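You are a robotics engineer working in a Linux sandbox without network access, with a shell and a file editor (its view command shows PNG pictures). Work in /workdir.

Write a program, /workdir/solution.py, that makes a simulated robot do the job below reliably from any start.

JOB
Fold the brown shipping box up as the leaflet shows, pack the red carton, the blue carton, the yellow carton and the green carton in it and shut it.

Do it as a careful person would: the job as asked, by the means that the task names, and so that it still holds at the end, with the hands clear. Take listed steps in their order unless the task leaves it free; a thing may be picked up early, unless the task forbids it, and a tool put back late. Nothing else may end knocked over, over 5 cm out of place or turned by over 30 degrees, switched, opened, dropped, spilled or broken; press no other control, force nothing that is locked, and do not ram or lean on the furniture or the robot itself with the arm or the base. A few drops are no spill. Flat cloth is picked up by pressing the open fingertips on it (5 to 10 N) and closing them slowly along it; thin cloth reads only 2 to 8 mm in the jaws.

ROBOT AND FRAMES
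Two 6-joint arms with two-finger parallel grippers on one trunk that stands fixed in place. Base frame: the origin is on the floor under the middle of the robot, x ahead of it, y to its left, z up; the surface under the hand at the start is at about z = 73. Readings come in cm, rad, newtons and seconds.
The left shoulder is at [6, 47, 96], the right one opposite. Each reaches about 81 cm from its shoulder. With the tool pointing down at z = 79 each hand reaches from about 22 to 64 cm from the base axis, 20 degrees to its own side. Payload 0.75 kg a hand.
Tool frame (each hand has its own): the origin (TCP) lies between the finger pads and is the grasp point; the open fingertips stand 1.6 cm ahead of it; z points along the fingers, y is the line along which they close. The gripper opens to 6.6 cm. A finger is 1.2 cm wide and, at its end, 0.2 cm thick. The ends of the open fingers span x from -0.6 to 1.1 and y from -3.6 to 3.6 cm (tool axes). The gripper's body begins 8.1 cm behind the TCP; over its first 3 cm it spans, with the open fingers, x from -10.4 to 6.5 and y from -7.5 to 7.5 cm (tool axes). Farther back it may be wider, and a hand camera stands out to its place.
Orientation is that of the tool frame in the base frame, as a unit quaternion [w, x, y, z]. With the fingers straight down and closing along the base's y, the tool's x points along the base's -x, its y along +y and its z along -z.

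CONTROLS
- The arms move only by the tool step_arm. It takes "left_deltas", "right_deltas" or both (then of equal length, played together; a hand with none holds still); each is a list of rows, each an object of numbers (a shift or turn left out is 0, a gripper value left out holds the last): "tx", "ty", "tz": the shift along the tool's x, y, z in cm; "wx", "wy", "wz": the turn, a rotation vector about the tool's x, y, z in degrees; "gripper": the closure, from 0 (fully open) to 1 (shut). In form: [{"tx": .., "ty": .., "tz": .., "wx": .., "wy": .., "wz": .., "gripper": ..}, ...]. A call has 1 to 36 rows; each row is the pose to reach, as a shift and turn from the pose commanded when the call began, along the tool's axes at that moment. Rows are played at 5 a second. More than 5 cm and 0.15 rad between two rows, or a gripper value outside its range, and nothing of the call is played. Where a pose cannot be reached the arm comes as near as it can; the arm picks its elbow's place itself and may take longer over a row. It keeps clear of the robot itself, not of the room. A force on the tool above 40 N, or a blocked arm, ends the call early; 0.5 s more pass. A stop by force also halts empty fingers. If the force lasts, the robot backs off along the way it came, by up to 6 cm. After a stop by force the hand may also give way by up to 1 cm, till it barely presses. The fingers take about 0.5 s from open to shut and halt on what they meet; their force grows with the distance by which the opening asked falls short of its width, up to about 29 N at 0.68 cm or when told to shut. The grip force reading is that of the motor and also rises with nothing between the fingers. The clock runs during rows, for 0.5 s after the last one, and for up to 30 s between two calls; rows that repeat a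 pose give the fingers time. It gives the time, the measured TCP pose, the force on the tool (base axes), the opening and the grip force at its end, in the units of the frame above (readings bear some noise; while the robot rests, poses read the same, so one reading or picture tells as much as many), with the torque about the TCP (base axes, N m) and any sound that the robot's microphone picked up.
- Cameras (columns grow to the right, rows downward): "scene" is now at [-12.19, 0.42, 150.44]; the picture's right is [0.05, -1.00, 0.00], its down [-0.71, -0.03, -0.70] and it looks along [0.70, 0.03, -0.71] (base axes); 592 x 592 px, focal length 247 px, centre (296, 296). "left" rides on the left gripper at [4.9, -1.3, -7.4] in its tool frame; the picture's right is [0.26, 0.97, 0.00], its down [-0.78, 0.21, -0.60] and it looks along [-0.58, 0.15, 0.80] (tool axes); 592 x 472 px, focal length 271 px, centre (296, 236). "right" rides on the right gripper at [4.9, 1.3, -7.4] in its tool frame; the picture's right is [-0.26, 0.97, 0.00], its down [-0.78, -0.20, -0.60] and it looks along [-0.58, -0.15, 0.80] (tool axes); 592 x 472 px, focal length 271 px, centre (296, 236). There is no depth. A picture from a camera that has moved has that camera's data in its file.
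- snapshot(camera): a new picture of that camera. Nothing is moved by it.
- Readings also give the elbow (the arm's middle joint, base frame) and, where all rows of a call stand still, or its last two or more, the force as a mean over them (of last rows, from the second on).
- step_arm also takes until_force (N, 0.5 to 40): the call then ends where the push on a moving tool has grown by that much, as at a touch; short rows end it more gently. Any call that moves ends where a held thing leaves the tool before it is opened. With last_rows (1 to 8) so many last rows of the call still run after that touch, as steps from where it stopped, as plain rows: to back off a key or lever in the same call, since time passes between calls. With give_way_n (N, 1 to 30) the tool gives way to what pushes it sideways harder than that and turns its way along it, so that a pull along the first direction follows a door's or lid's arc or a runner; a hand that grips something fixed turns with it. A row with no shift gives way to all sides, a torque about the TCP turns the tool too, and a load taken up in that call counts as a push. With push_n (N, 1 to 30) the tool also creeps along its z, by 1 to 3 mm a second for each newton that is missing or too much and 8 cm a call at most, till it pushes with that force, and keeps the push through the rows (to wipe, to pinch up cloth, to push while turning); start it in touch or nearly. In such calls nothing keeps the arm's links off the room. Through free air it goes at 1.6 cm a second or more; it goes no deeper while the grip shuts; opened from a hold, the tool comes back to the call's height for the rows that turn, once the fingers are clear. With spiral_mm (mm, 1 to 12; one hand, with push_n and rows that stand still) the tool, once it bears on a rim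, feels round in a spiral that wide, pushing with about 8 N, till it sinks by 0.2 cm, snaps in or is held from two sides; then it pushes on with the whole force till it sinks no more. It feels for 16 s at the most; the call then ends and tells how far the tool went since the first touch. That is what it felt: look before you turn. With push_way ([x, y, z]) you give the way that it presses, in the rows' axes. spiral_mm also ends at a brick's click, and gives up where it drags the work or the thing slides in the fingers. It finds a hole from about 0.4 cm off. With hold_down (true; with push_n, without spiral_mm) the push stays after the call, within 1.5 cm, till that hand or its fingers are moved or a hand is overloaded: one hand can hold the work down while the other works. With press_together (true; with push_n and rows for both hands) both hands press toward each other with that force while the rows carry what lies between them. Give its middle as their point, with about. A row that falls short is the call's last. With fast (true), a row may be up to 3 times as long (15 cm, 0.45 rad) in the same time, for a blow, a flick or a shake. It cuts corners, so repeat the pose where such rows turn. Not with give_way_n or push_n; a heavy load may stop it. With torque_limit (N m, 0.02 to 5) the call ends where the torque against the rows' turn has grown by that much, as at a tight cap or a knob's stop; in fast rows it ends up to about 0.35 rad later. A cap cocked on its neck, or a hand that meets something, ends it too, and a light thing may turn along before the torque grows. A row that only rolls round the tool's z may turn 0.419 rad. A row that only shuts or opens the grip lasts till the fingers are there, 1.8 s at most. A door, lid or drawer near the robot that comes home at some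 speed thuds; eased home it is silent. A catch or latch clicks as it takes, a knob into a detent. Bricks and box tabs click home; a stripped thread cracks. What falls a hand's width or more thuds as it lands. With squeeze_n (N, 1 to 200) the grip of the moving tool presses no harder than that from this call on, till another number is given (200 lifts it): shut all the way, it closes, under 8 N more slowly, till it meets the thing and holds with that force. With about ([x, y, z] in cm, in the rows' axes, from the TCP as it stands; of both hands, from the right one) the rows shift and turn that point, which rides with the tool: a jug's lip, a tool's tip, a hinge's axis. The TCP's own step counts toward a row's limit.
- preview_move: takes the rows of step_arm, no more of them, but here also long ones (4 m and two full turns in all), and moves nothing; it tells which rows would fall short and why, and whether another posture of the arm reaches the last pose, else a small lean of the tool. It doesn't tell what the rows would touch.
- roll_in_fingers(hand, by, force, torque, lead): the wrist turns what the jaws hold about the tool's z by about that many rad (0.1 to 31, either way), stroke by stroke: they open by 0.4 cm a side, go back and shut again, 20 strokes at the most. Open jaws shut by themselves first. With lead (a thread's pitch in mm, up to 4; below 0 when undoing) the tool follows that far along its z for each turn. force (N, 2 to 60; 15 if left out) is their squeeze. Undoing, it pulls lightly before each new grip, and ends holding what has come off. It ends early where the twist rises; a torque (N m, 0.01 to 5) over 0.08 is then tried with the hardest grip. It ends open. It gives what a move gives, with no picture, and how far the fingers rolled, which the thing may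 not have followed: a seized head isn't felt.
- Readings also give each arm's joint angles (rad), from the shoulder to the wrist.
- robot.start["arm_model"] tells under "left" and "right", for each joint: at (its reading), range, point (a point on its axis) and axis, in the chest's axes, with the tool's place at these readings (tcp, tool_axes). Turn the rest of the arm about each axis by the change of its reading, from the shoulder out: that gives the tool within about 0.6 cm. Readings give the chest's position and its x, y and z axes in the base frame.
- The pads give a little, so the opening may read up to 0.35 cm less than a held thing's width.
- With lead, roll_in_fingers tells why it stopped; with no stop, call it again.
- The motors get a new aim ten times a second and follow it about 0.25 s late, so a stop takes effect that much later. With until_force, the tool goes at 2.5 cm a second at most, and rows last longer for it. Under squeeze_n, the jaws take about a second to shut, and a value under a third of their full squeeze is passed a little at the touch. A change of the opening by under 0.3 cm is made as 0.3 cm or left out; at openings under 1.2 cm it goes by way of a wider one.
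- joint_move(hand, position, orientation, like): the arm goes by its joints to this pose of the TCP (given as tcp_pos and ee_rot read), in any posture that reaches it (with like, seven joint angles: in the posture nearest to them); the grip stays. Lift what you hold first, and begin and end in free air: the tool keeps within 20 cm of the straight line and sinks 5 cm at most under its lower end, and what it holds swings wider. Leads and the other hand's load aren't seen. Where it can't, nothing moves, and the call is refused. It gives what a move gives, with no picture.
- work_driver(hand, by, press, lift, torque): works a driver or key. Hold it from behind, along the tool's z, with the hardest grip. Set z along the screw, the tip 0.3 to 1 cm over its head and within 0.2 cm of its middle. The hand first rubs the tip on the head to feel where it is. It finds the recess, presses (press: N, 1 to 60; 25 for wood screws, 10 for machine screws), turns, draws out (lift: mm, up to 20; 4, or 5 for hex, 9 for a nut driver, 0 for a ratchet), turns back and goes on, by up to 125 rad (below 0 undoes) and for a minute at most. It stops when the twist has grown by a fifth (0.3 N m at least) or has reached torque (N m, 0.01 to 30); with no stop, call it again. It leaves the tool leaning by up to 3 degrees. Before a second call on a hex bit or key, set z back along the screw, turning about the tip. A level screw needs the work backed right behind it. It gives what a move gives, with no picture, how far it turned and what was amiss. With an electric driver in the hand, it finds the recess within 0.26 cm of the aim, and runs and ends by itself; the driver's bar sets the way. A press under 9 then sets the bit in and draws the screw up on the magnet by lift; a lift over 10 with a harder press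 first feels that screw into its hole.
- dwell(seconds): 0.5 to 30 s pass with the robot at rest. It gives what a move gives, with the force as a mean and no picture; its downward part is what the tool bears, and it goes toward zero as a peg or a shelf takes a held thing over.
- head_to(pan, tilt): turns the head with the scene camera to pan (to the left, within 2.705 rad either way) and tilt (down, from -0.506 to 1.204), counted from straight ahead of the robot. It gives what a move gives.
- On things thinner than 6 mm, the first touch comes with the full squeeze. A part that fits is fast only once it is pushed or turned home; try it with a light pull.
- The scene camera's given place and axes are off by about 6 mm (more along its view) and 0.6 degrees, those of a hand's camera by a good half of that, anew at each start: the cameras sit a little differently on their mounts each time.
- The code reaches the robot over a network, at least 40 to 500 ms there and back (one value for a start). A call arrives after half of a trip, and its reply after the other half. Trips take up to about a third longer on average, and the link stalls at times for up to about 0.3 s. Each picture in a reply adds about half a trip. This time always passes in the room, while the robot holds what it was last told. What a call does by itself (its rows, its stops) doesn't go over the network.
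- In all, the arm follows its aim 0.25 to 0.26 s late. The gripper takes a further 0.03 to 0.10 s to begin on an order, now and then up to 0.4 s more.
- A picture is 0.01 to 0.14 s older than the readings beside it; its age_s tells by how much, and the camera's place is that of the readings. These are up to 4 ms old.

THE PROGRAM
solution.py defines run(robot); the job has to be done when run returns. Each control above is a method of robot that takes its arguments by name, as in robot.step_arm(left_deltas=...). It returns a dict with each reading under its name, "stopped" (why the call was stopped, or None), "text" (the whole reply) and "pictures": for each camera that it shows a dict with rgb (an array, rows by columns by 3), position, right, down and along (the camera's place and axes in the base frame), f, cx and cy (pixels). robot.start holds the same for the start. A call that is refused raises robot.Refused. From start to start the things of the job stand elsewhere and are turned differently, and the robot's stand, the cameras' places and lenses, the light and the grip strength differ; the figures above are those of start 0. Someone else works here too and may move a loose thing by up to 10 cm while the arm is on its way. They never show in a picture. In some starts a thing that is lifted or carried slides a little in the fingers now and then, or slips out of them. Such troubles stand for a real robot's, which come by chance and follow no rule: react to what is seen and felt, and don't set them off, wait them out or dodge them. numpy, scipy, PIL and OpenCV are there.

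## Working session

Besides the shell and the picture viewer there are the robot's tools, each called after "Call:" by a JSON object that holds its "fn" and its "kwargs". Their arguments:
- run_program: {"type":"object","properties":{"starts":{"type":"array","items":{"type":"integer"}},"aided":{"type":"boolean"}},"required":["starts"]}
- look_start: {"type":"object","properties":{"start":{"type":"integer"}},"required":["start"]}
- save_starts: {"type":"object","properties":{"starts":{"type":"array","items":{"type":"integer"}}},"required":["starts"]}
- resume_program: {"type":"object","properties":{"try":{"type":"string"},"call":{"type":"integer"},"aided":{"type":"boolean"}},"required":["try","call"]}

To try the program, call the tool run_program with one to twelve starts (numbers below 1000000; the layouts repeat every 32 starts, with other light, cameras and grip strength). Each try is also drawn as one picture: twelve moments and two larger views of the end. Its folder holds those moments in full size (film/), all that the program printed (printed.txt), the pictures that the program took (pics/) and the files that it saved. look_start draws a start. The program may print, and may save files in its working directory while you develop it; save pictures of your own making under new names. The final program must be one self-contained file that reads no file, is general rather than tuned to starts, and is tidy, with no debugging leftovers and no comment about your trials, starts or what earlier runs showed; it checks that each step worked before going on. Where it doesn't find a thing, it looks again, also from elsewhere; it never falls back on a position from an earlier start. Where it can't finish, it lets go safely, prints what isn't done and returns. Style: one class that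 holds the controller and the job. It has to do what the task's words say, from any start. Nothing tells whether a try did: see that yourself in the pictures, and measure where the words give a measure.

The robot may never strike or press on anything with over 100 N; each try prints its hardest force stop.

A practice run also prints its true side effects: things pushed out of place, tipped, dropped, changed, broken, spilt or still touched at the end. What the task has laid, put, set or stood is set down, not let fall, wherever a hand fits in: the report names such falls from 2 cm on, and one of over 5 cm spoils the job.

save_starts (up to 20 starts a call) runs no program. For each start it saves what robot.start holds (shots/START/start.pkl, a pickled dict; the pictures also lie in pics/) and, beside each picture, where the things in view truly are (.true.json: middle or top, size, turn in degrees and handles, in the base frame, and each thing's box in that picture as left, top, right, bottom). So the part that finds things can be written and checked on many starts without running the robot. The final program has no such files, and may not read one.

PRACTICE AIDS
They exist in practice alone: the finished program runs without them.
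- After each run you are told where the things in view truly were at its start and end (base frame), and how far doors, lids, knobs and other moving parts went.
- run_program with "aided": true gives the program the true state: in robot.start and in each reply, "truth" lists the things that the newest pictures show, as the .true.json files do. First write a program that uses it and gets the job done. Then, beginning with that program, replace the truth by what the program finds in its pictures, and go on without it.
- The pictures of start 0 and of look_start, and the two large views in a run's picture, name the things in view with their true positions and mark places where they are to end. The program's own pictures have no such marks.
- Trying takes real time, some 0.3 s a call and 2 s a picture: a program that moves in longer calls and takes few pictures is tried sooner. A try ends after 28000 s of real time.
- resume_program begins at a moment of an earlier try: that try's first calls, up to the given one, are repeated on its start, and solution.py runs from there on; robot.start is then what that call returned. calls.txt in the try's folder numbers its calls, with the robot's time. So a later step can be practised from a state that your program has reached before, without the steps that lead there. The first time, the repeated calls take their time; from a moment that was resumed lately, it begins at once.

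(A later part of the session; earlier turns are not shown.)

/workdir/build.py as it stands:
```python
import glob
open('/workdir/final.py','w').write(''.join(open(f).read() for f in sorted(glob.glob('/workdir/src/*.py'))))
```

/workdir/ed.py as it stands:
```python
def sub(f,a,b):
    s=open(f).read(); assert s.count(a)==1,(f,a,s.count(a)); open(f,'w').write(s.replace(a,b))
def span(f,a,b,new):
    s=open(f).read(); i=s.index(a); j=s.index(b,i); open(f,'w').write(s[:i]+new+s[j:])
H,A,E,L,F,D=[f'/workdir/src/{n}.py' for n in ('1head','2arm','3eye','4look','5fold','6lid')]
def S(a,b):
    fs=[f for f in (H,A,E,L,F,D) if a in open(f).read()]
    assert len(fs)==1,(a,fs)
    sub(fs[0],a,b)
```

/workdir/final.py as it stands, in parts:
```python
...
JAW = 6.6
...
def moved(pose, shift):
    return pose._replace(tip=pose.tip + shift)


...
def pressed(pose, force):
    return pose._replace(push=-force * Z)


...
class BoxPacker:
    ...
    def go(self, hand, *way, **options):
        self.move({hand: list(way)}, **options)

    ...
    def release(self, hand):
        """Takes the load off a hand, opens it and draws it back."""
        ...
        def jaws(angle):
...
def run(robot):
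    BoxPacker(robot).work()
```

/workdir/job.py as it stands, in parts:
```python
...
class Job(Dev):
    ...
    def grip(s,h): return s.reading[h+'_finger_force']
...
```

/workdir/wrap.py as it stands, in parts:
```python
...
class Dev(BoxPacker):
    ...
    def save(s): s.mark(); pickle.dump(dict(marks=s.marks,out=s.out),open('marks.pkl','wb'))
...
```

View /workdir/ends113.png

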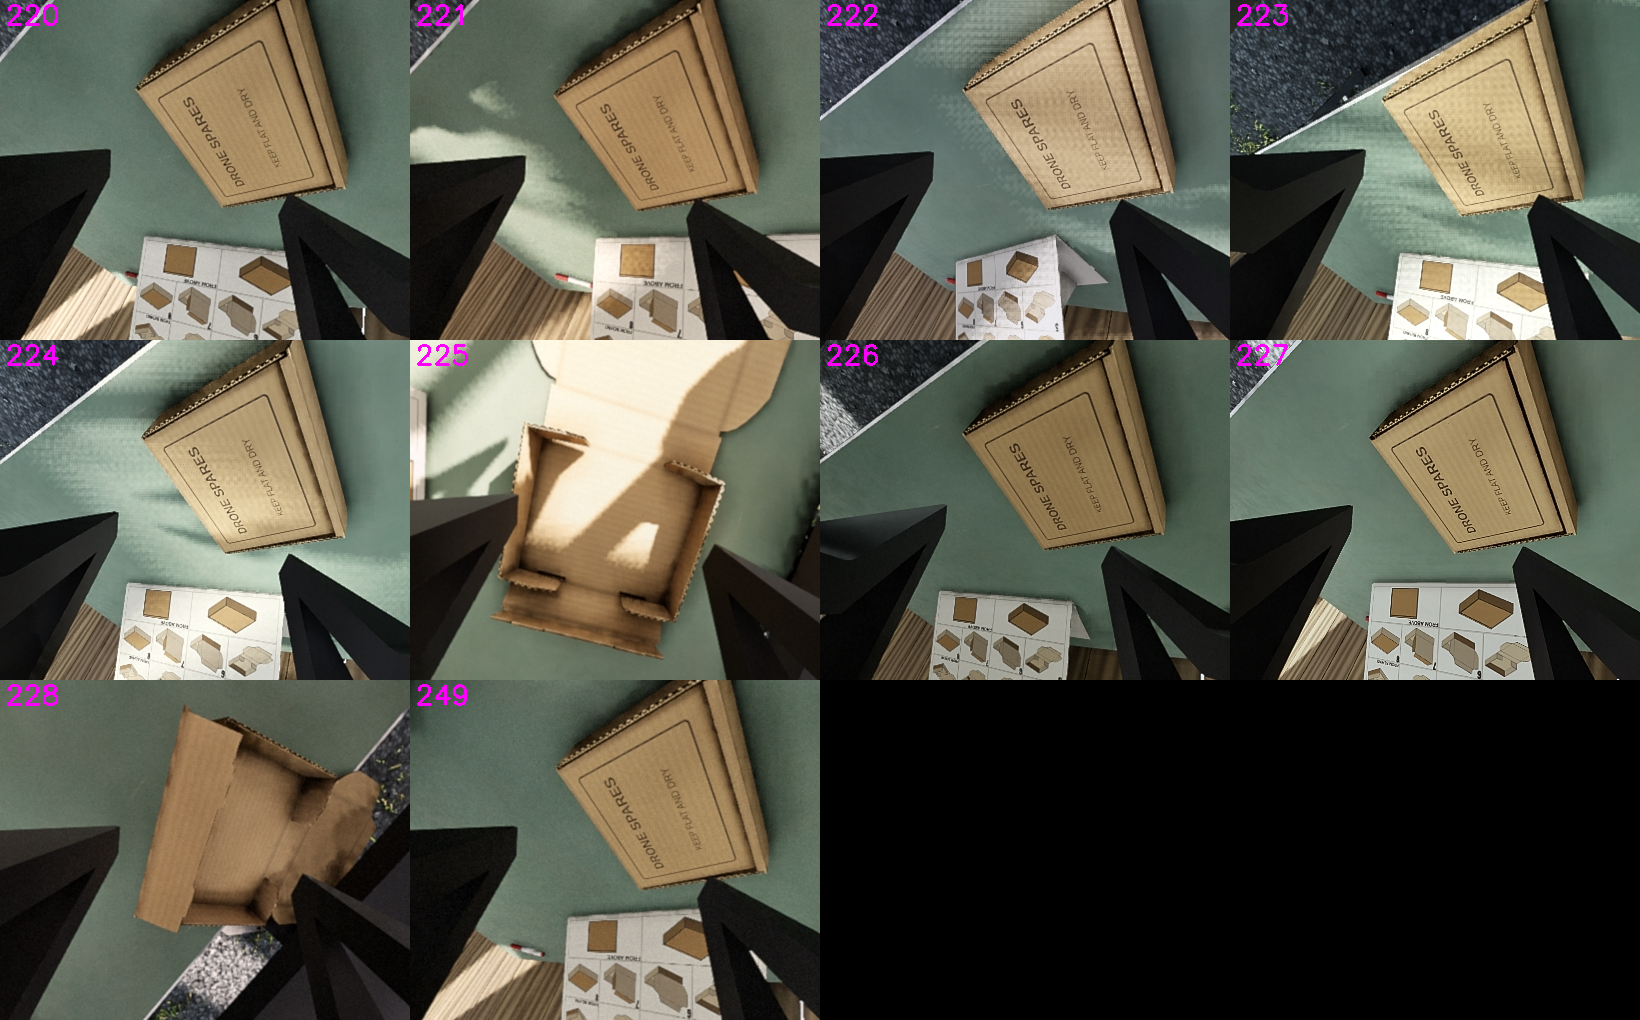

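```bash
cd /workdir && for s in 225 228 222 249 224; do echo; echo $s; sed -n 330,520p runs/113_start$s/calls.txt | awk '{printf "%s:%.1f%s ", $1, $2-p, ($4=="snapshot"?"S":($4=="dwell"?"D":($4=="joint_move"?"J":""))); p=$2} END{print ""}' | cut -c1-1700; done; for s in 225 228; do ls runs/113_start$s/pics | grep png | sort -n | awk -F_ '$1>380' | sed 's/.png//' | tr '\n' ' '; echo; done
```

```text
225
330:739.1 331:0.9 332:2.1 333:3.1 334:2.9 335:0.1S 336:1.6 337:1.0 338:1.3 339:1.4 340:1.2 341:2.9 342:3.3 343:0.1S 344:3.5 345:2.9 346:0.1S 347:1.5 348:1.0 349:3.3 350:0.8 351:0.1S 352:2.3 353:1.5 354:3.5 355:3.6 356:2.7D 357:2.2 358:1.9 359:1.8 360:1.2 361:2.9 362:5.3 363:0.1S 364:3.6 365:2.8 366:0.1S 367:3.4 368:3.3 369:1.0 370:0.0S 371:3.6 372:5.8 373:1.0 374:1.0 375:3.2 376:1.6 377:2.0 378:1.2 379:0.9 380:2.8 381:1.7 382:1.0 383:2.2 384:1.9 385:1.9 386:0.8 387:3.0 388:0.1S 389:1.6 390:2.5 391:0.0S 392:3.6 393:0.1S 394:3.6 395:2.9 396:0.1S 397:1.6 398:1.1 399:1.3 400:1.4 401:1.3 402:2.9 403:3.3 404:0.0S 405:3.5 406:2.9 407:0.0S 408:3.4 409:3.3 410:1.2 411:0.0S 412:2.4 413:3.4 414:0.9 415:1.0 416:3.3 417:2.1 418:2.0 419:1.2 420:0.8 421:2.8 422:1.2 423:0.8 424:2.2 425:1.0 426:2.0 427:1.3 428:0.9 429:0.8J 430:2.9 431:0.1S 432:1.6 433:2.4 434:0.1S 435:3.7 436:0.0S 437:3.6 438:0.9J 439:2.8 440:0.0S 441:3.4 442:3.3 443:1.2 444:0.0S 445:2.5 446:2.8 447:1.0 448:0.9 449:3.2 450:1.6 451:2.0 452:1.2 453:0.9 454:2.8 455:1.2 456:0.7 457:2.3 458:1.0 459:2.0 460:1.1 461:0.9 462:0.8J 463:2.9 464:0.1S 465:1.6 466:2.5 467:0.0S 468:5.5 469:0.1S 470:5.1 471:0.9J 472:2.8 473:0.1S 474:1.5 475:1.0 476:1.4 477:1.3 478:1.3 479:2.8 480:3.3 481:0.0S 482:3.4 483:2.9 484:0.0S 485:3.4 486:3.5 487:1.1 488:0.1S 489:2.3 490:2.8 491:1.0 492:1.0 493:3.2 494:1.6 495:1.9 496:1.2 497:0.9 498:2.8 499:1.6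 500:0.8 501:2.7 502:1.0 503:1.8 504:1.2 505:0.9 506:0.8J 507:3.0 508:0.1S 509:6.0 510:3.1 511:0.1S 512:3.8 513:0.9J 514:2.8 515:0.1S 516:1.6 517:0.9 518:1.2 519:1.4 520:1.2 

228
330:782.2 331:3.3 332:0.2S 333:3.9 334:0.2S 335:2.4 336:1.8 337:1.4 338:7.7 339:5.2 340:5.2 341:1.1 342:3.4 343:0.3S 344:4.0 345:2.9 346:0.2S 347:3.7 348:5.7 349:1.0 350:0.3S 351:1.9 352:1.4 353:7.9 354:5.9D 355:3.6 356:1.3 357:5.3 358:0.3S 359:3.8 360:0.9 361:0.3S 362:1.9 363:1.4 364:7.8 365:5.8D 366:3.6 367:1.4 368:5.4 369:0.2S 370:2.3 371:1.4 372:3.3 373:1.1 374:2.8 375:3.3 376:0.2S 377:1.9 378:1.2 379:2.4 380:1.5 381:1.4 382:3.1 383:5.2 384:0.3S 385:5.4 386:2.5 387:0.3S 388:3.7 389:6.1 390:1.0 391:0.3S 392:1.9 393:1.4 394:7.8 395:5.8D 396:3.6 397:1.4 398:5.5 399:0.3S 400:3.8 401:0.9 402:0.3S 403:1.9 404:1.4 405:7.8 406:5.7D 407:3.6 408:1.4 409:5.3 410:0.3S 411:2.3 412:1.6 413:1.2 414:2.4 415:3.3 416:3.1 417:0.3S 418:1.8 419:1.2 420:1.6 421:1.6 422:1.6 423:3.1 424:3.5 425:0.3S 426:3.8 427:3.1 428:0.3S 429:1.9 430:1.1 431:3.5 432:0.9 433:0.4S 434:2.6 435:1.8 436:3.6 437:3.8 438:2.7D 439:2.4 440:2.2 441:2.0 442:1.4 443:3.1 444:5.5 445:0.3S 446:3.9 447:3.0 448:0.3S 449:3.7 450:3.4 451:1.2 452:0.2S 453:4.0 454:5.9 455:1.7 456:1.6 457:3.5 458:1.8 459:2.2 460:1.4 461:1.1 462:2.9 463:2.4 464:1.2 465:2.4 466:2.6 467:2.0 468:1.0 469:3.2 470:0.3S 471:2.3 472:1.1 473:1.1J 474:2.6 475:0.3S 476:5.4 477:0.3S 478:5.7 479:0.2S 480:6.1 481:0.2S 482:5.7 483:0.2S 484:4.0 485:0.3S 486:4.1 487:0.3S 488:0.7S 489:5.7 490:0.2S 491:5.7 492:0.3S 493:5.8 494:0.3S 495:5.7 496:0.2S 497:4.1 498:0.3S 499:4.0 500:0.3S 501:0.8S 502:5.4 503:0.3S 504:5.6 505:0.2S 506:5.9 507:0.3S 508:5.6 509:0.3S 510:4.2 511:0.3S 512:4.0 513:3.2 514:0.3S 515:2.1 516:2.9 517:0.3S 518:4.6 519:0.2S 520:4.4 

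222
330:800.2S 331:1.7 332:1.3 333:7.8 334:5.7D 335:3.5 336:1.3 337:5.4 338:0.2S 339:3.8 340:0.9 341:0.2S 342:1.7 343:1.1 344:7.8 345:5.7D 346:3.5 347:1.3 348:5.2 349:0.2S 350:2.4 351:1.5 352:1.0 353:2.2 354:3.2 355:3.0 356:0.2S 357:1.7 358:1.1 359:1.6 360:1.5 361:1.3 362:3.0 363:3.5 364:0.2S 365:3.5 366:3.1 367:0.2S 368:1.7 369:1.1 370:3.4 371:0.9 372:0.2S 373:2.3 374:1.7 375:3.5 376:3.8 377:2.7D 378:2.3 379:2.1 380:2.1 381:1.3 382:2.9 383:5.5 384:0.2S 385:3.8 386:2.9 387:0.2S 388:3.6 389:3.4 390:1.1 391:0.2S 392:3.7 393:6.0 394:1.1 395:1.1 396:1.6 397:3.3 398:1.7 399:2.1 400:1.4 401:1.0 402:0.9J 403:2.9 404:1.4 405:1.1 406:2.8 407:2.1 408:1.3 409:1.0 410:0.9J 411:3.1 412:0.2S 413:1.7 414:2.9 415:0.1S 416:5.7 417:0.2S 418:5.2 419:3.1 420:0.1S 421:3.6 422:3.4 423:1.2 424:0.2S 425:2.8 426:3.4 427:1.1 428:1.1 429:1.1 430:3.4 431:1.7 432:2.1 433:1.3 434:1.0 435:0.9J 436:2.9 437:1.1 438:1.2 439:2.3 440:2.1 441:1.3 442:1.0 443:0.9J 444:3.1 445:0.2S 446:6.2 447:3.2 448:0.2S 449:3.6 450:3.2 451:0.2S 452:1.7 453:1.1 454:1.4 455:3.7 456:3.2 457:0.2S 458:6.2 459:0.2S 460:2.9 461:1.7 462:3.0 463:6.3 464:2.7D 465:5.3 466:2.1 467:5.4 468:0.2S 469:4.7 470:1.5 471:0.2S 472:5.3 473:1.3 474:0.2S 475:1.8 476:1.9 477:7.8 478:1.3 479:3.4 480:0.1S 481:5.3 482:1.9 483:0.2S 484:3.7 485:1.3 486:0.2S 487:1.9 488:1.9 489:8.0 490:1.4 491:1.3 492:3.3 493:0.2S 494:4.3 495:1.4 496:0.2S 497:6.1 498:0.2S 499:1.8 500:1.9 501:8.0 502:1.1 503:1.3 504:5.1 505:0.2S 506:2.7 507:0.2S 508:4.4 509:1.1 510:0.2S 511:2.4 512:1.7 513:1.3 514:8.0 515:4.3 516:5.4 517:1.0 518:3.3 519:0.2S 520:3.7 

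249
330:826.5D 331:3.7 332:1.5 333:5.4 334:0.3S 335:2.4 336:1.5 337:3.4 338:1.2 339:2.8 340:3.3 341:0.3S 342:2.0 343:1.2 344:2.4 345:1.7 346:1.4 347:3.2 348:5.2 349:0.3S 350:5.4 351:2.6 352:0.3S 353:3.8 354:5.9 355:1.0 356:0.3S 357:1.9 358:1.4 359:7.9 360:5.8D 361:3.7 362:1.4 363:5.6 364:0.3S 365:4.0 366:1.0 367:0.4S 368:2.0 369:1.4 370:7.8 371:5.9D 372:3.6 373:1.5 374:5.4 375:0.4S 376:2.5 377:1.4 378:1.1 379:2.4 380:3.4 381:3.1 382:0.3S 383:1.9 384:1.3 385:1.6 386:1.6 387:1.5 388:3.1 389:3.6 390:0.3S 391:3.7 392:3.2 393:0.3S 394:1.8 395:1.2 396:3.5 397:1.0 398:0.4S 399:2.5 400:1.9 401:3.7 402:3.8 403:2.9D 404:2.5 405:2.2 406:2.0 407:1.5 408:3.1 409:5.7 410:0.2S 411:4.0 412:3.2 413:0.3S 414:3.7 415:3.5 416:1.3 417:0.3S 418:3.9 419:5.9 420:1.2 421:1.2 422:1.7 423:3.5 424:1.8 425:2.2 426:1.5 427:1.2 428:1.0J 429:3.0 430:1.5 431:1.3 432:2.4 433:2.4 434:1.4 435:1.2 436:1.0J 437:3.3 438:0.3S 439:1.9 440:2.6 441:0.4S 442:5.6 443:0.3S 444:5.4 445:3.1 446:0.3S 447:3.8 448:3.6 449:1.4 450:0.3S 451:2.8 452:3.4 453:1.2 454:1.4 455:1.8 456:3.4 457:1.9 458:2.2 459:1.5 460:1.1 461:1.0J 462:3.0 463:1.3 464:1.2 465:2.5 466:2.2 467:1.6 468:1.1 469:1.1J 470:3.2 471:0.3S 472:6.3 473:3.4 474:0.3S 475:3.8 476:3.3 477:0.3S 478:1.9 479:1.2 480:1.4 481:3.8 482:3.4 483:0.3S 484:6.6 485:0.3S 486:3.2 487:1.8 488:3.0 489:6.5 490:2.9D 491:5.2 492:2.3 493:5.5 494:0.3S 495:5.0 496:1.9 497:0.3S 498:5.9 499:1.5 500:0.3S 501:1.9 502:2.1 503:7.9 504:1.4 505:3.5 506:0.4S 507:5.6 508:2.1 509:0.4S 510:3.9 511:1.5 512:0.3S 513:1.9 514:2.0 515:8.1 516:1.7 517:1.5 518:3.3 519:0.3S 520:4.7 

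224
330:822.9 331:3.3 332:3.1 333:0.2S 334:1.8 335:1.2 336:1.6 337:1.5 338:1.4 339:3.0 340:3.6 341:0.2S 342:3.8 343:3.0 344:0.3S 345:1.8 346:1.2 347:3.5 348:0.9 349:0.3S 350:2.4 351:1.8 352:3.6 353:3.7 354:2.8D 355:2.4 356:2.1 357:2.2 358:1.4 359:3.0 360:5.7 361:0.3S 362:3.8 363:3.1 364:0.3S 365:3.6 366:3.6 367:1.1 368:0.3S 369:3.8 370:5.9 371:1.7 372:1.1 373:3.4 374:1.8 375:2.2 376:1.4 377:1.0 378:3.0 379:1.1 380:1.2 381:2.3 382:2.2 383:1.3 384:1.2 385:3.1 386:0.3S 387:6.2 388:3.4 389:0.2S 390:3.8 391:3.2 392:0.2S 393:1.8 394:1.2 395:1.3 396:3.6 397:3.3 398:0.2S 399:6.5 400:0.3S 401:3.2 402:1.8 403:3.0 404:6.5 405:2.7D 406:5.2 407:2.1 408:5.5 409:0.2S 410:5.1 411:1.6 412:0.3S 413:5.5 414:1.3 415:0.3S 416:1.8 417:2.0 418:7.8 419:1.4 420:3.4 421:0.3S 422:5.4 423:2.0 424:0.3S 425:4.1 426:1.5 427:0.2S 428:1.9 429:2.0 430:8.0 431:1.5 432:1.4 433:3.2 434:0.3S 435:4.7 436:1.5 437:0.2S 438:3.8 439:0.2S 440:1.8 441:2.5 442:8.0 443:1.1 444:1.4 445:2.3 446:0.2S 447:2.2 448:0.2S 449:4.5 450:1.1 451:0.3S 452:2.7 453:1.7 454:1.4 455:7.4 456:5.0 457:5.4 458:1.1 459:3.3 460:0.2S 461:2.2 462:0.3S 463:4.3 464:0.3S 465:2.7 466:1.8 467:1.5 468:7.4 469:4.9 470:5.4 471:1.1 472:3.4 473:0.2S 474:3.3 475:1.4 476:3.5 477:3.7 478:3.5 479:0.2S 480:1.8 481:1.1 482:1.4 483:3.0 484:2.0 485:1.4 486:3.2 487:5.3 488:0.2S 489:5.6 490:3.2 491:0.3S 492:3.5 493:0.2S 494:3.9 495:0.2S 496:3.7 497:3.5 498:0.2S 499:3.8 500:0.2S 501:2.8 502:0.3S 503:1.5 504:1.7 505:2.0 506:1.1 507:5.4 508:1.6 509:1.2 510:1.8 511:0.2S 512:3.5 513:0.2S 514:2.3 515:0.2S 516:1.4 517:1.8 518:2.0 519:1.1 520:6.3 
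381_right 389_left 392_right 397_left 410_left 413_right 417_left 436_left 439_scene 441_left 444_right 452_left 455_right 459_left 480_left 483_scene 485_left 489_right 493_left 514_left 517_scene 519_left 523_right 531_left 534_right 538_left 559_left 562_left 566_right 574_left 578_right 582_left 592_scene 594_left 597_right 605_left 608_right 612_left 622_scene 624_left 626_scene 628_left 631_right 635_left 649_scene 651_left 654_right 658_left 678_left 681_scene 683_left 685_scene 687_left 691_right 699_left 701_scene 703_left 706_right 710_left 730_left 733_scene 735_left 737_scene 739_left 743_right 747_left 761_scene 763_left 767_left 770_scene 772_left 776_left 779_scene 781_left 785_left 788_scene 790_left 792_scene 794_left 
387_left 390_right 394_left 403_left 406_left 415_left 422_right 430_left 433_left 438_right 446_right 449_right 458_right 465_right 473_left 476_right 482_left 494_left 497_right 501_left 520_left 525_scene 527_left 529_scene 531_left 533_scene 535_left 537_scene 538_scene 540_left 542_scene 544_left 546_scene 548_left 550_scene 551_scene 553_left 555_scene 557_left 559_scene 561_left 564_left 567_scene 569_left 571_scene 573_left 575_scene 577_left 579_scene 580_scene 582_left 584_scene 586_left 588_scene 590_left 592_scene 593_scene 595_left 597_scene 599_left 601_scene 603_left 605_scene 606_scene 608_left 610_scene 612_left 614_scene 616_left 618_scene 619_scene 621_left 623_scene 625_left 627_scene 629_left 631_scene 
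```

```bash
cd /workdir; for r in 088 089 093 098 108 113; do echo -n "$r: "; for d in runs/${r}_start*; do n=$(grep -c 'rolling the front wall' $d/printed.txt); [ $n -gt 0 ] && echo -n "${d##*start}($n) "; done; echo; done; for r in 088 089 093 098; do f=$(ls -d runs/${r}_start* | head -1)/solution.py; echo "== $r"; diff <(sed -n '/def crease_front/,/# The lid.s wings/p' $f) <(sed -n '/def crease_front/,/# The lid.s wings/p' final.py); done; echo ==== ; diff final_098.py final_108.py | head -230
```

```text
088: 77(1) 92(1) 
089: 120(1) 125(2) 77(1) 
093: 145(1) 
098: 
108: 199(11) 204(1) 219(1) 
113: 222(1) 225(15) 228(11) 249(1) 
== 088
== 089
== 093
== 098
====
220a221
> TUCKS = (118, 0), (122, 0.3), (124, 0.6)  # how far the flap is bent in, and how far the box is pushed against it
1722,1725c1723,1726
<             return [moved(high, 9 * Z), moved(start, 4.5 * Z), start,
<                     *(moved(corner(style, *station), -lead * Y) for *station, lead in (
<                         (65, 42, 2.3, 0, 0), (78, 50, 2.8, 0, 0.3), (87, 58, 3.4, 3, 0.6), (90, 66, 4, 8, 0.6))),
<                     tucking(style, 70, 112), tucking(style, 80, 112)]
---
>             stations = (65, 42, 2.3, 0, 0), (78, 50, 2.8, 0, 0.3), (87, 58, 3.4, 3, 0.6), (90, 66, 4, 8, 0.6)
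>             drawn = [moved(corner(style, *station), -lead * Y) for *station, lead in stations]
>             above = [moved(drawn[-1], 7 * Z)] if ajar else [moved(high, 9 * Z), moved(start, 4.5 * Z), start, *drawn]
>             return [*above, drawn[-1], tucking(style, 70, 112), tucking(style, 80, 112)]
1730,1732c1731,1739
<         self.bring(SHUT_SPOT, 1.5)
<         self.let_go(*HANDS)
<         self.press_front()
---
>         ajar = self.slope() > 145
>         if ajar:  # it stays so only with the flap on or in the front wall
>             for name, angle in (("lid", self.slope() - 88), ("back", 88), ("flap", 90)):
>                 self.expect(name, angle, 3)
>             self.survey(self.fore)
>         else:
>             self.bring(SHUT_SPOT, 1.5)
>             self.let_go(*HANDS)
>             self.press_front()
1741,1747c1748,1760
<         self.go(self.fore, tucking(style, 69, 71, 2.8, 0.3), step=0.6)
<         flaps = 85, 100, 112
<         self.move({self.fore: [tucking(style, 70, flap) for flap in flaps],
<                    self.rear: [behind(force=(flap - 71) / 12) for flap in flaps]}, step=0.3, swing=0.04)
<         self.go(self.fore, tucking(style, 75, 112), tucking(style, 80, 112), step=0.4)
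<         self.move({self.fore: [corner(style, 90, 80, 4, 12, JAW, 3)], self.rear: [behind()]}, step=0.5)
<         self.go(self.fore, corner(style, 90, 85, 4, 6, JAW, 5), *[corner(style, 90, 90, 4, 3, JAW, 12)] * 4, step=0.5)
---
>         for most, nearer in TUCKS:
>             self.go(self.fore, tucking(style, 69, 71, 2.8, 0.3), step=0.6)
>             flaps = 85, 100, most
>             self.move({self.fore: [tucking(style, 70, flap) for flap in flaps],
>                        self.rear: [behind(-nearer, force=(flap - 71) / 12) for flap in flaps]}, step=0.3, swing=0.04)
>             self.go(self.fore, tucking(style, 75, most), tucking(style, 80, most), step=0.4)
>             if self.is_held_up(self.fore) and (most, nearer) != TUCKS[-1]:
>                 continue
>             self.move({self.fore: [corner(style, 90, 80, 4, 12, JAW, 3)], self.rear: [behind()]}, step=0.5)
>             self.go(self.fore, corner(style, 90, 85, 4, 6, JAW, 5), step=0.5)
>             if not self.is_held_up(self.fore):
>                 self.go(self.fore, *[corner(style, 90, 90, 4, 3, JAW, 12)] * 4, step=0.5)
>                 break
```

```bash
cd /workdir && python3 - <<'E'
import glob,numpy as np,cv2
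from PIL import Image
def pics(run): return sorted(glob.glob(f'runs/{run}/pics/*.png'),key=lambda f:int(f.split('/')[-1].split('_')[0]))
def row(run,ns):
    p=pics(run); ims=[]
    for n in ns:
        f=[f for f in p if f.split('/')[-1].startswith(f'{n}_')][0]
        im=np.array(Image.open(f).convert('RGB'))
        im=cv2.resize(im[130:370,140:440],(444,354)) if 'scene' in f else cv2.resize(im,(444,354))
        cv2.putText(im,run[-3:]+' '+f.split('/')[-1][:-4],(5,20),0,.6,(255,0,255),2); ims.append(im)
    return np.hstack(ims)
Image.fromarray(np.vstack([row('113_start228',(501,520,525,527)),row('113_start225',(417,436,441,480)),row('113_start225',(485,514,519,559))])).save('v.png')
E
grep -n -A22 'def approach' final.py; grep -n -A16 'def park' final.py;  grep -n -A40 'def travel' final.py
```

```text
883:    def approach(self, hand, way, options, enough=0.2, neighbour=None):
884-        """Chooses how to go about a way, travels to its first pose and checks from there that the box has stayed."""
885-        option = self.choose(hand, way, options, enough, neighbour)
886-        self.travel(hand, way(option)[0])
887-        for camera in (hand, "scene"):
888-            self.loosen(PLACE, (0.12, 0.12, 0.3))
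889-            fit = self.match_box(self.snap(camera), self.state.copy())
890-            if fit.conflict > 8 + 0.28 * fit.support:
891-                raise RuntimeError("the box is not where it was")
892-            self.accept(fit)
893-            if fit.support >= 20:
894-                break
895-        return option
896-
897-    def find_blank(self, shot):
898-        """Finds the flat blank anywhere on the table, with its lid to either side."""
899-        found = []
900-        for self.mirror in (1, -1):
901-            self.state[PLACE] = 42, 0, 180
902-            found.append((*self.search(shot, self.state, 28, range(-88, 89, 4)), self.mirror))
903-        _, self.state, self.mirror = max(found, key=lambda result: result[0])
904-        self.fore, self.rear = HANDS[::self.mirror]
905-        fit = self.match_box(shot, self.state.copy())
556:    def park(self, hand):
557-        left = 1 if hand == "left" else -1
558-        goal = self.to_box(Pose(np.array([30, 33 * left, TABLE + 19]), frame(-Z, left * Y)))
559-        if np.linalg.norm(self.aimed(hand).tip - goal.tip) > 3:
560-            self.travel(hand, goal)
561-
562-    # Pictures
563-
564-    def camera_mount(self, hand):
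565-        picture = self.robot.start["pictures"][hand]
566-        tip, tool = self.forward(hand, self.joints(hand))[:2]
567-        return (picture["position"] - tip) @ tool, tool.T @ frame(picture["along"], np.array(picture["right"]))
568-
569-    @staticmethod
570-    def white_balance(picture):
571-        """Gains that give the table, the least red of the large surfaces in view, its usual green."""
572-        table = np.array([(x, y, TABLE) for x in range(28, 64) for y in range(-60, 61)]) - picture["position"]
529:    def travel(self, hand, goal):
530-        """Goes through free air to a pose, on the lowest level that clears the box and the other hand."""
531-        obstacles = cKDTree(np.vstack([self.card_points(), hull(self.to_base(self.aimed(self.other(hand))))]))
532-
533-        def clearance(q, gap, _):
534-            points = hull(Pose(*self.forward(hand, q)[:2], gap))
535-            return min(obstacles.query(points, distance_upper_bound=5)[0].min(), self.trunk_gap(hand, q, gap) + 1.5,
536-                       points[-len(BODY):, 2].min() - TABLE, 2.5)
537-
538-        here, routes = pressed(self.aimed(hand), 0), []
539-        for level in (8, 12, 17, 23, 29):
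540-            start, end = (moved(pose, max(0, level - pose.tip[2]) * Z) for pose in (here, goal))
541-            rows = self.arc(hand, start, end)
542-            if rows:
543-                routes.append((min(clearance(*row) for row in rows), start, rows))
544-                if routes[-1][0] >= 2.5:
545-                    break
546-        if not routes:
547-            raise RuntimeError(f"the {hand} hand finds no way")
548-        _, start, rows = max(routes, key=lambda route: route[0])
549-        if start.tip[2] > here.tip[2] + 0.5:
550-            self.go(hand, start)
551-        self.anchor(hand)
552-        self.play({hand: rows + rows[-1:]}, squeeze_n=200, fast=True)
553-        if np.linalg.norm(self.aimed(hand).tip - goal.tip) > 0.1:
554-            self.go(hand, goal)
555-
556-    def park(self, hand):
557-        left = 1 if hand == "left" else -1
558-        goal = self.to_box(Pose(np.array([30, 33 * left, TABLE + 19]), frame(-Z, left * Y)))
559-        if np.linalg.norm(self.aimed(hand).tip - goal.tip) > 3:
560-            self.travel(hand, goal)
561-
562-    # Pictures
563-
564-    def camera_mount(self, hand):
565-        picture = self.robot.start["pictures"][hand]
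566-        tip, tool = self.forward(hand, self.joints(hand))[:2]
567-        return (picture["position"] - tip) @ tool, tool.T @ frame(picture["along"], np.array(picture["right"]))
568-
569-    @staticmethod
```

View /workdir/v.png

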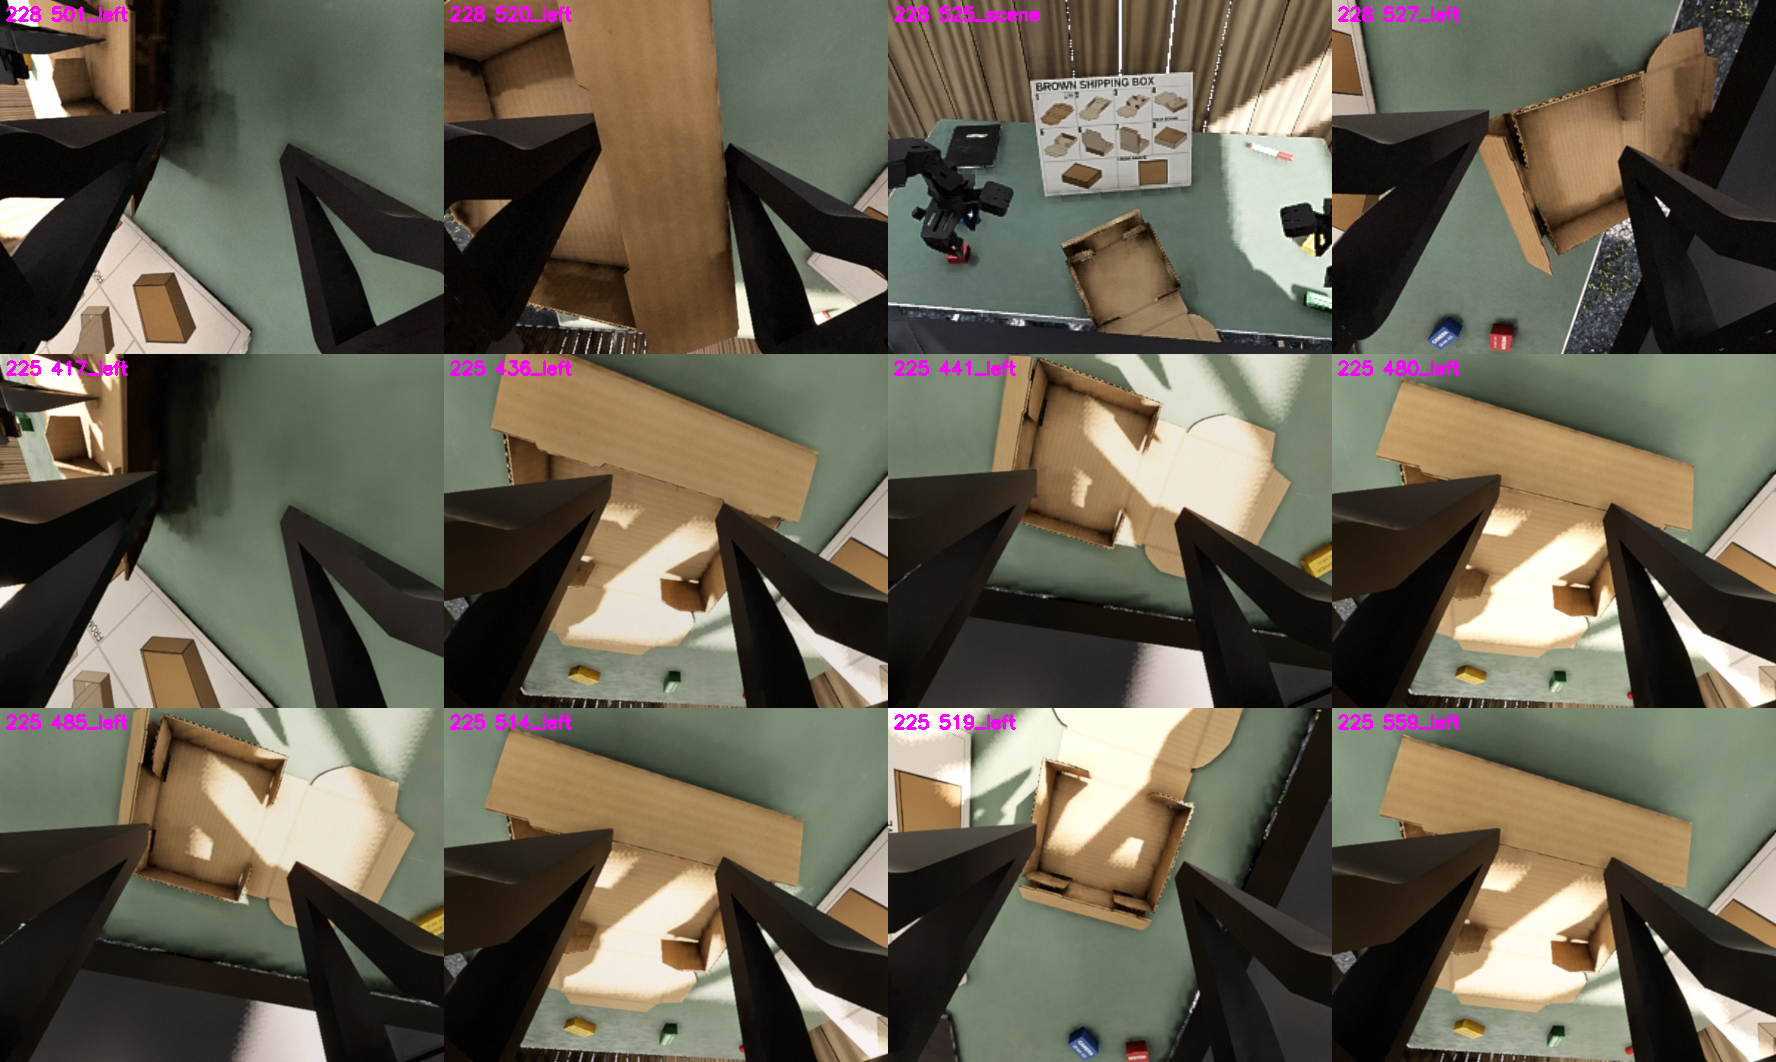

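```bash
cd /workdir && cat > e1.py <<'E'
from ed import *
S('''        self.go(self.fore, grip, grip, *[pressed(moved(grip, -0.9 * Z), 16)] * 3, step=0.5, squeeze_n=12)
        self.release(self.fore)
''','''        low = moved(grip, -0.9 * Z)
        self.go(self.fore, grip, grip, *[pressed(low, 16)] * 3, step=0.5, squeeze_n=12)
        self.go(self.fore, low, *[low._replace(gap=4)] * 2, squeeze_n=200)
        self.go(self.fore, *[grip._replace(gap=JAW)] * 2)  # a wall that springs open would wedge in narrower jaws
        self.release(self.fore)
''')
E
python3 e1.py; python3 - <<'E'
from ed import *
S('''"""Lets go and measures the box; the hands first go straight up, as card may have sprung up between the jaws."""''','''"""Lets go and measures the box; the hands first go straight up, clear of card that has sprung up."""''')
E
python3 build.py && diff final_113.py final.py; awk 'length>120' final.py; sed -n '/^def pressed/,/^def /p;/^def moved/,/^def /p' final.py; sed -n '/    def move(self/,/    def play/p' final.py; timeout 150 python3 dry2.py 0.03 3 12 2>&1 | tail -6 | cut -c1-200; grep -n -i -E '#.*(start [0-9]|trial|run [0-9]|debug)|open\(|truth|pickle' final.py; head -11 final.py
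```

```text
1034c1034
<         """Lets go and measures the box; the hands first go straight up, as card may have sprung up between the jaws."""
---
>         """Lets go and measures the box; the hands first go straight up, clear of card that has sprung up."""
1436c1436,1439
<         self.go(self.fore, grip, grip, *[pressed(moved(grip, -0.9 * Z), 16)] * 3, step=0.5, squeeze_n=12)
---
>         low = moved(grip, -0.9 * Z)
>         self.go(self.fore, grip, grip, *[pressed(low, 16)] * 3, step=0.5, squeeze_n=12)
>         self.go(self.fore, low, *[low._replace(gap=4)] * 2, squeeze_n=200)
>         self.go(self.fore, *[grip._replace(gap=JAW)] * 2)  # a wall that springs open would wedge in narrower jaws
def moved(pose, shift):
    return pose._replace(tip=pose.tip + shift)


def swung(pose, point, axis, degrees):
def pressed(pose, force):
    return pose._replace(push=-force * Z)


def between(start, end, share):
    def move(self, ways, step=2.2, swing=0.1, **options):
        """Takes each hand in straight lines through its poses, both in step."""
        last = {hand: self.aimed(hand) for hand in ways}
        q = {hand: self.aim[hand] + self.state[OFFSET[hand]] for hand in ways}
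        rows = {hand: [] for hand in ways}
        for k in range(max(map(len, ways.values()))):
            goal = {hand: way[min(k, len(way) - 1)] for hand, way in ways.items()}
            for share in shares([(last[hand], goal[hand]) for hand in ways], step, swing):
                for hand in ways:
                    pose = self.to_base(between(last[hand], goal[hand], share))
                    q[hand], slack = self.inverse(hand, pose, q[hand])
                    if slack < -0.4:
                        raise RuntimeError(f"the {hand} hand cannot reach that far")
                    rows[hand].append((q[hand], 0 if goal[hand].gap == 0 and pose.gap < 0.8 else pose.gap, pose.push))
            last = goal
        self.play(rows, **options)

    def go(self, hand, *way, **options):
        self.move({hand: list(way)}, **options)

    def command(self, hand, q, gap, push):
        """The TCP pose to ask for: ahead of the joints' friction, and as far beyond as the push needs."""
        aim = q - self.state[OFFSET[hand]]
        self.heading[hand] = np.clip(self.heading[hand] + (aim - self.aim[hand]) / 0.002, -1, 1)
        self.aim[hand], self.gap[hand], self.push[hand] = aim, gap, push
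        tip, tool, jacobian = self.forward(hand, q)
        reach = np.hypot(*(tip - 15 * tool[:, 2] - self.model[hand].points[0])[:2])
        rising, falling = LEAD + LEAD_PER_REACH * reach
        lead = (rising + falling + self.heading[hand] * (rising - falling)) / 2
        bend = push @ jacobian[:3] / 100 / STIFFNESS
        tip, tool = self.forward(hand, aim + lead + bend)[:2]
        return Pose(tip - tool @ TIP, tool, gap)

    def delta(self, hand, pose):
        place, tool = self.sent[hand]
        closure = np.clip(round(20 - 20 * pose.gap / JAW) / 20, 0, 1)
        values = [*(pose.tip - place) @ tool, *np.degrees(spin(tool, pose.tool)), closure]
        return dict(zip(("tx", "ty", "tz", "wx", "wy", "wz", "gripper"), map(float, values)))

    def play(self, rows, **options):
The box is folded, packed and shut.
3 calls 573 rows 4357 29s [0. 0. 0. 0. 0. 0. 0. 0. 0. 0. 0. 0.]
The box is folded, packed and shut.
12 calls 560 rows 4377 25s [0. 0. 0. 0. 0. 0. 0. 0. 0. 0. 0. 0.]
"""Folds a flat shipping box up, packs four cartons in it and shuts it.

Lengths are in cm and angles in degrees, but for those of the joints. Poses are given in the box's
frame: its origin is on the table under the middle of the box's floor, X points to the side wall
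nearer to the robot, Y to the lid and Z up. The frame is a mirrored one where the lid lies to the
robot's left, so the same moves serve either way. The "fore" hand is the one at the front wall, the
"rear" hand the one at the lid.

One Kalman filter holds the errors of the joint readings and camera mounts, the box's place and the
angle of each crease. It is fed with the outline of the card against the table.
"""
```

```bash
cd /workdir && cp final.py solution.py && cd /tmp && python3 -c "
import importlib.util as u
s=u.spec_from_file_location('s','/workdir/solution.py'); m=u.module_from_spec(s); s.loader.exec_module(m); print(m.run)"; grep -c '^class ' /workdir/solution.py
```

```text
<function run at 0x7fe1cf719940>
1
```

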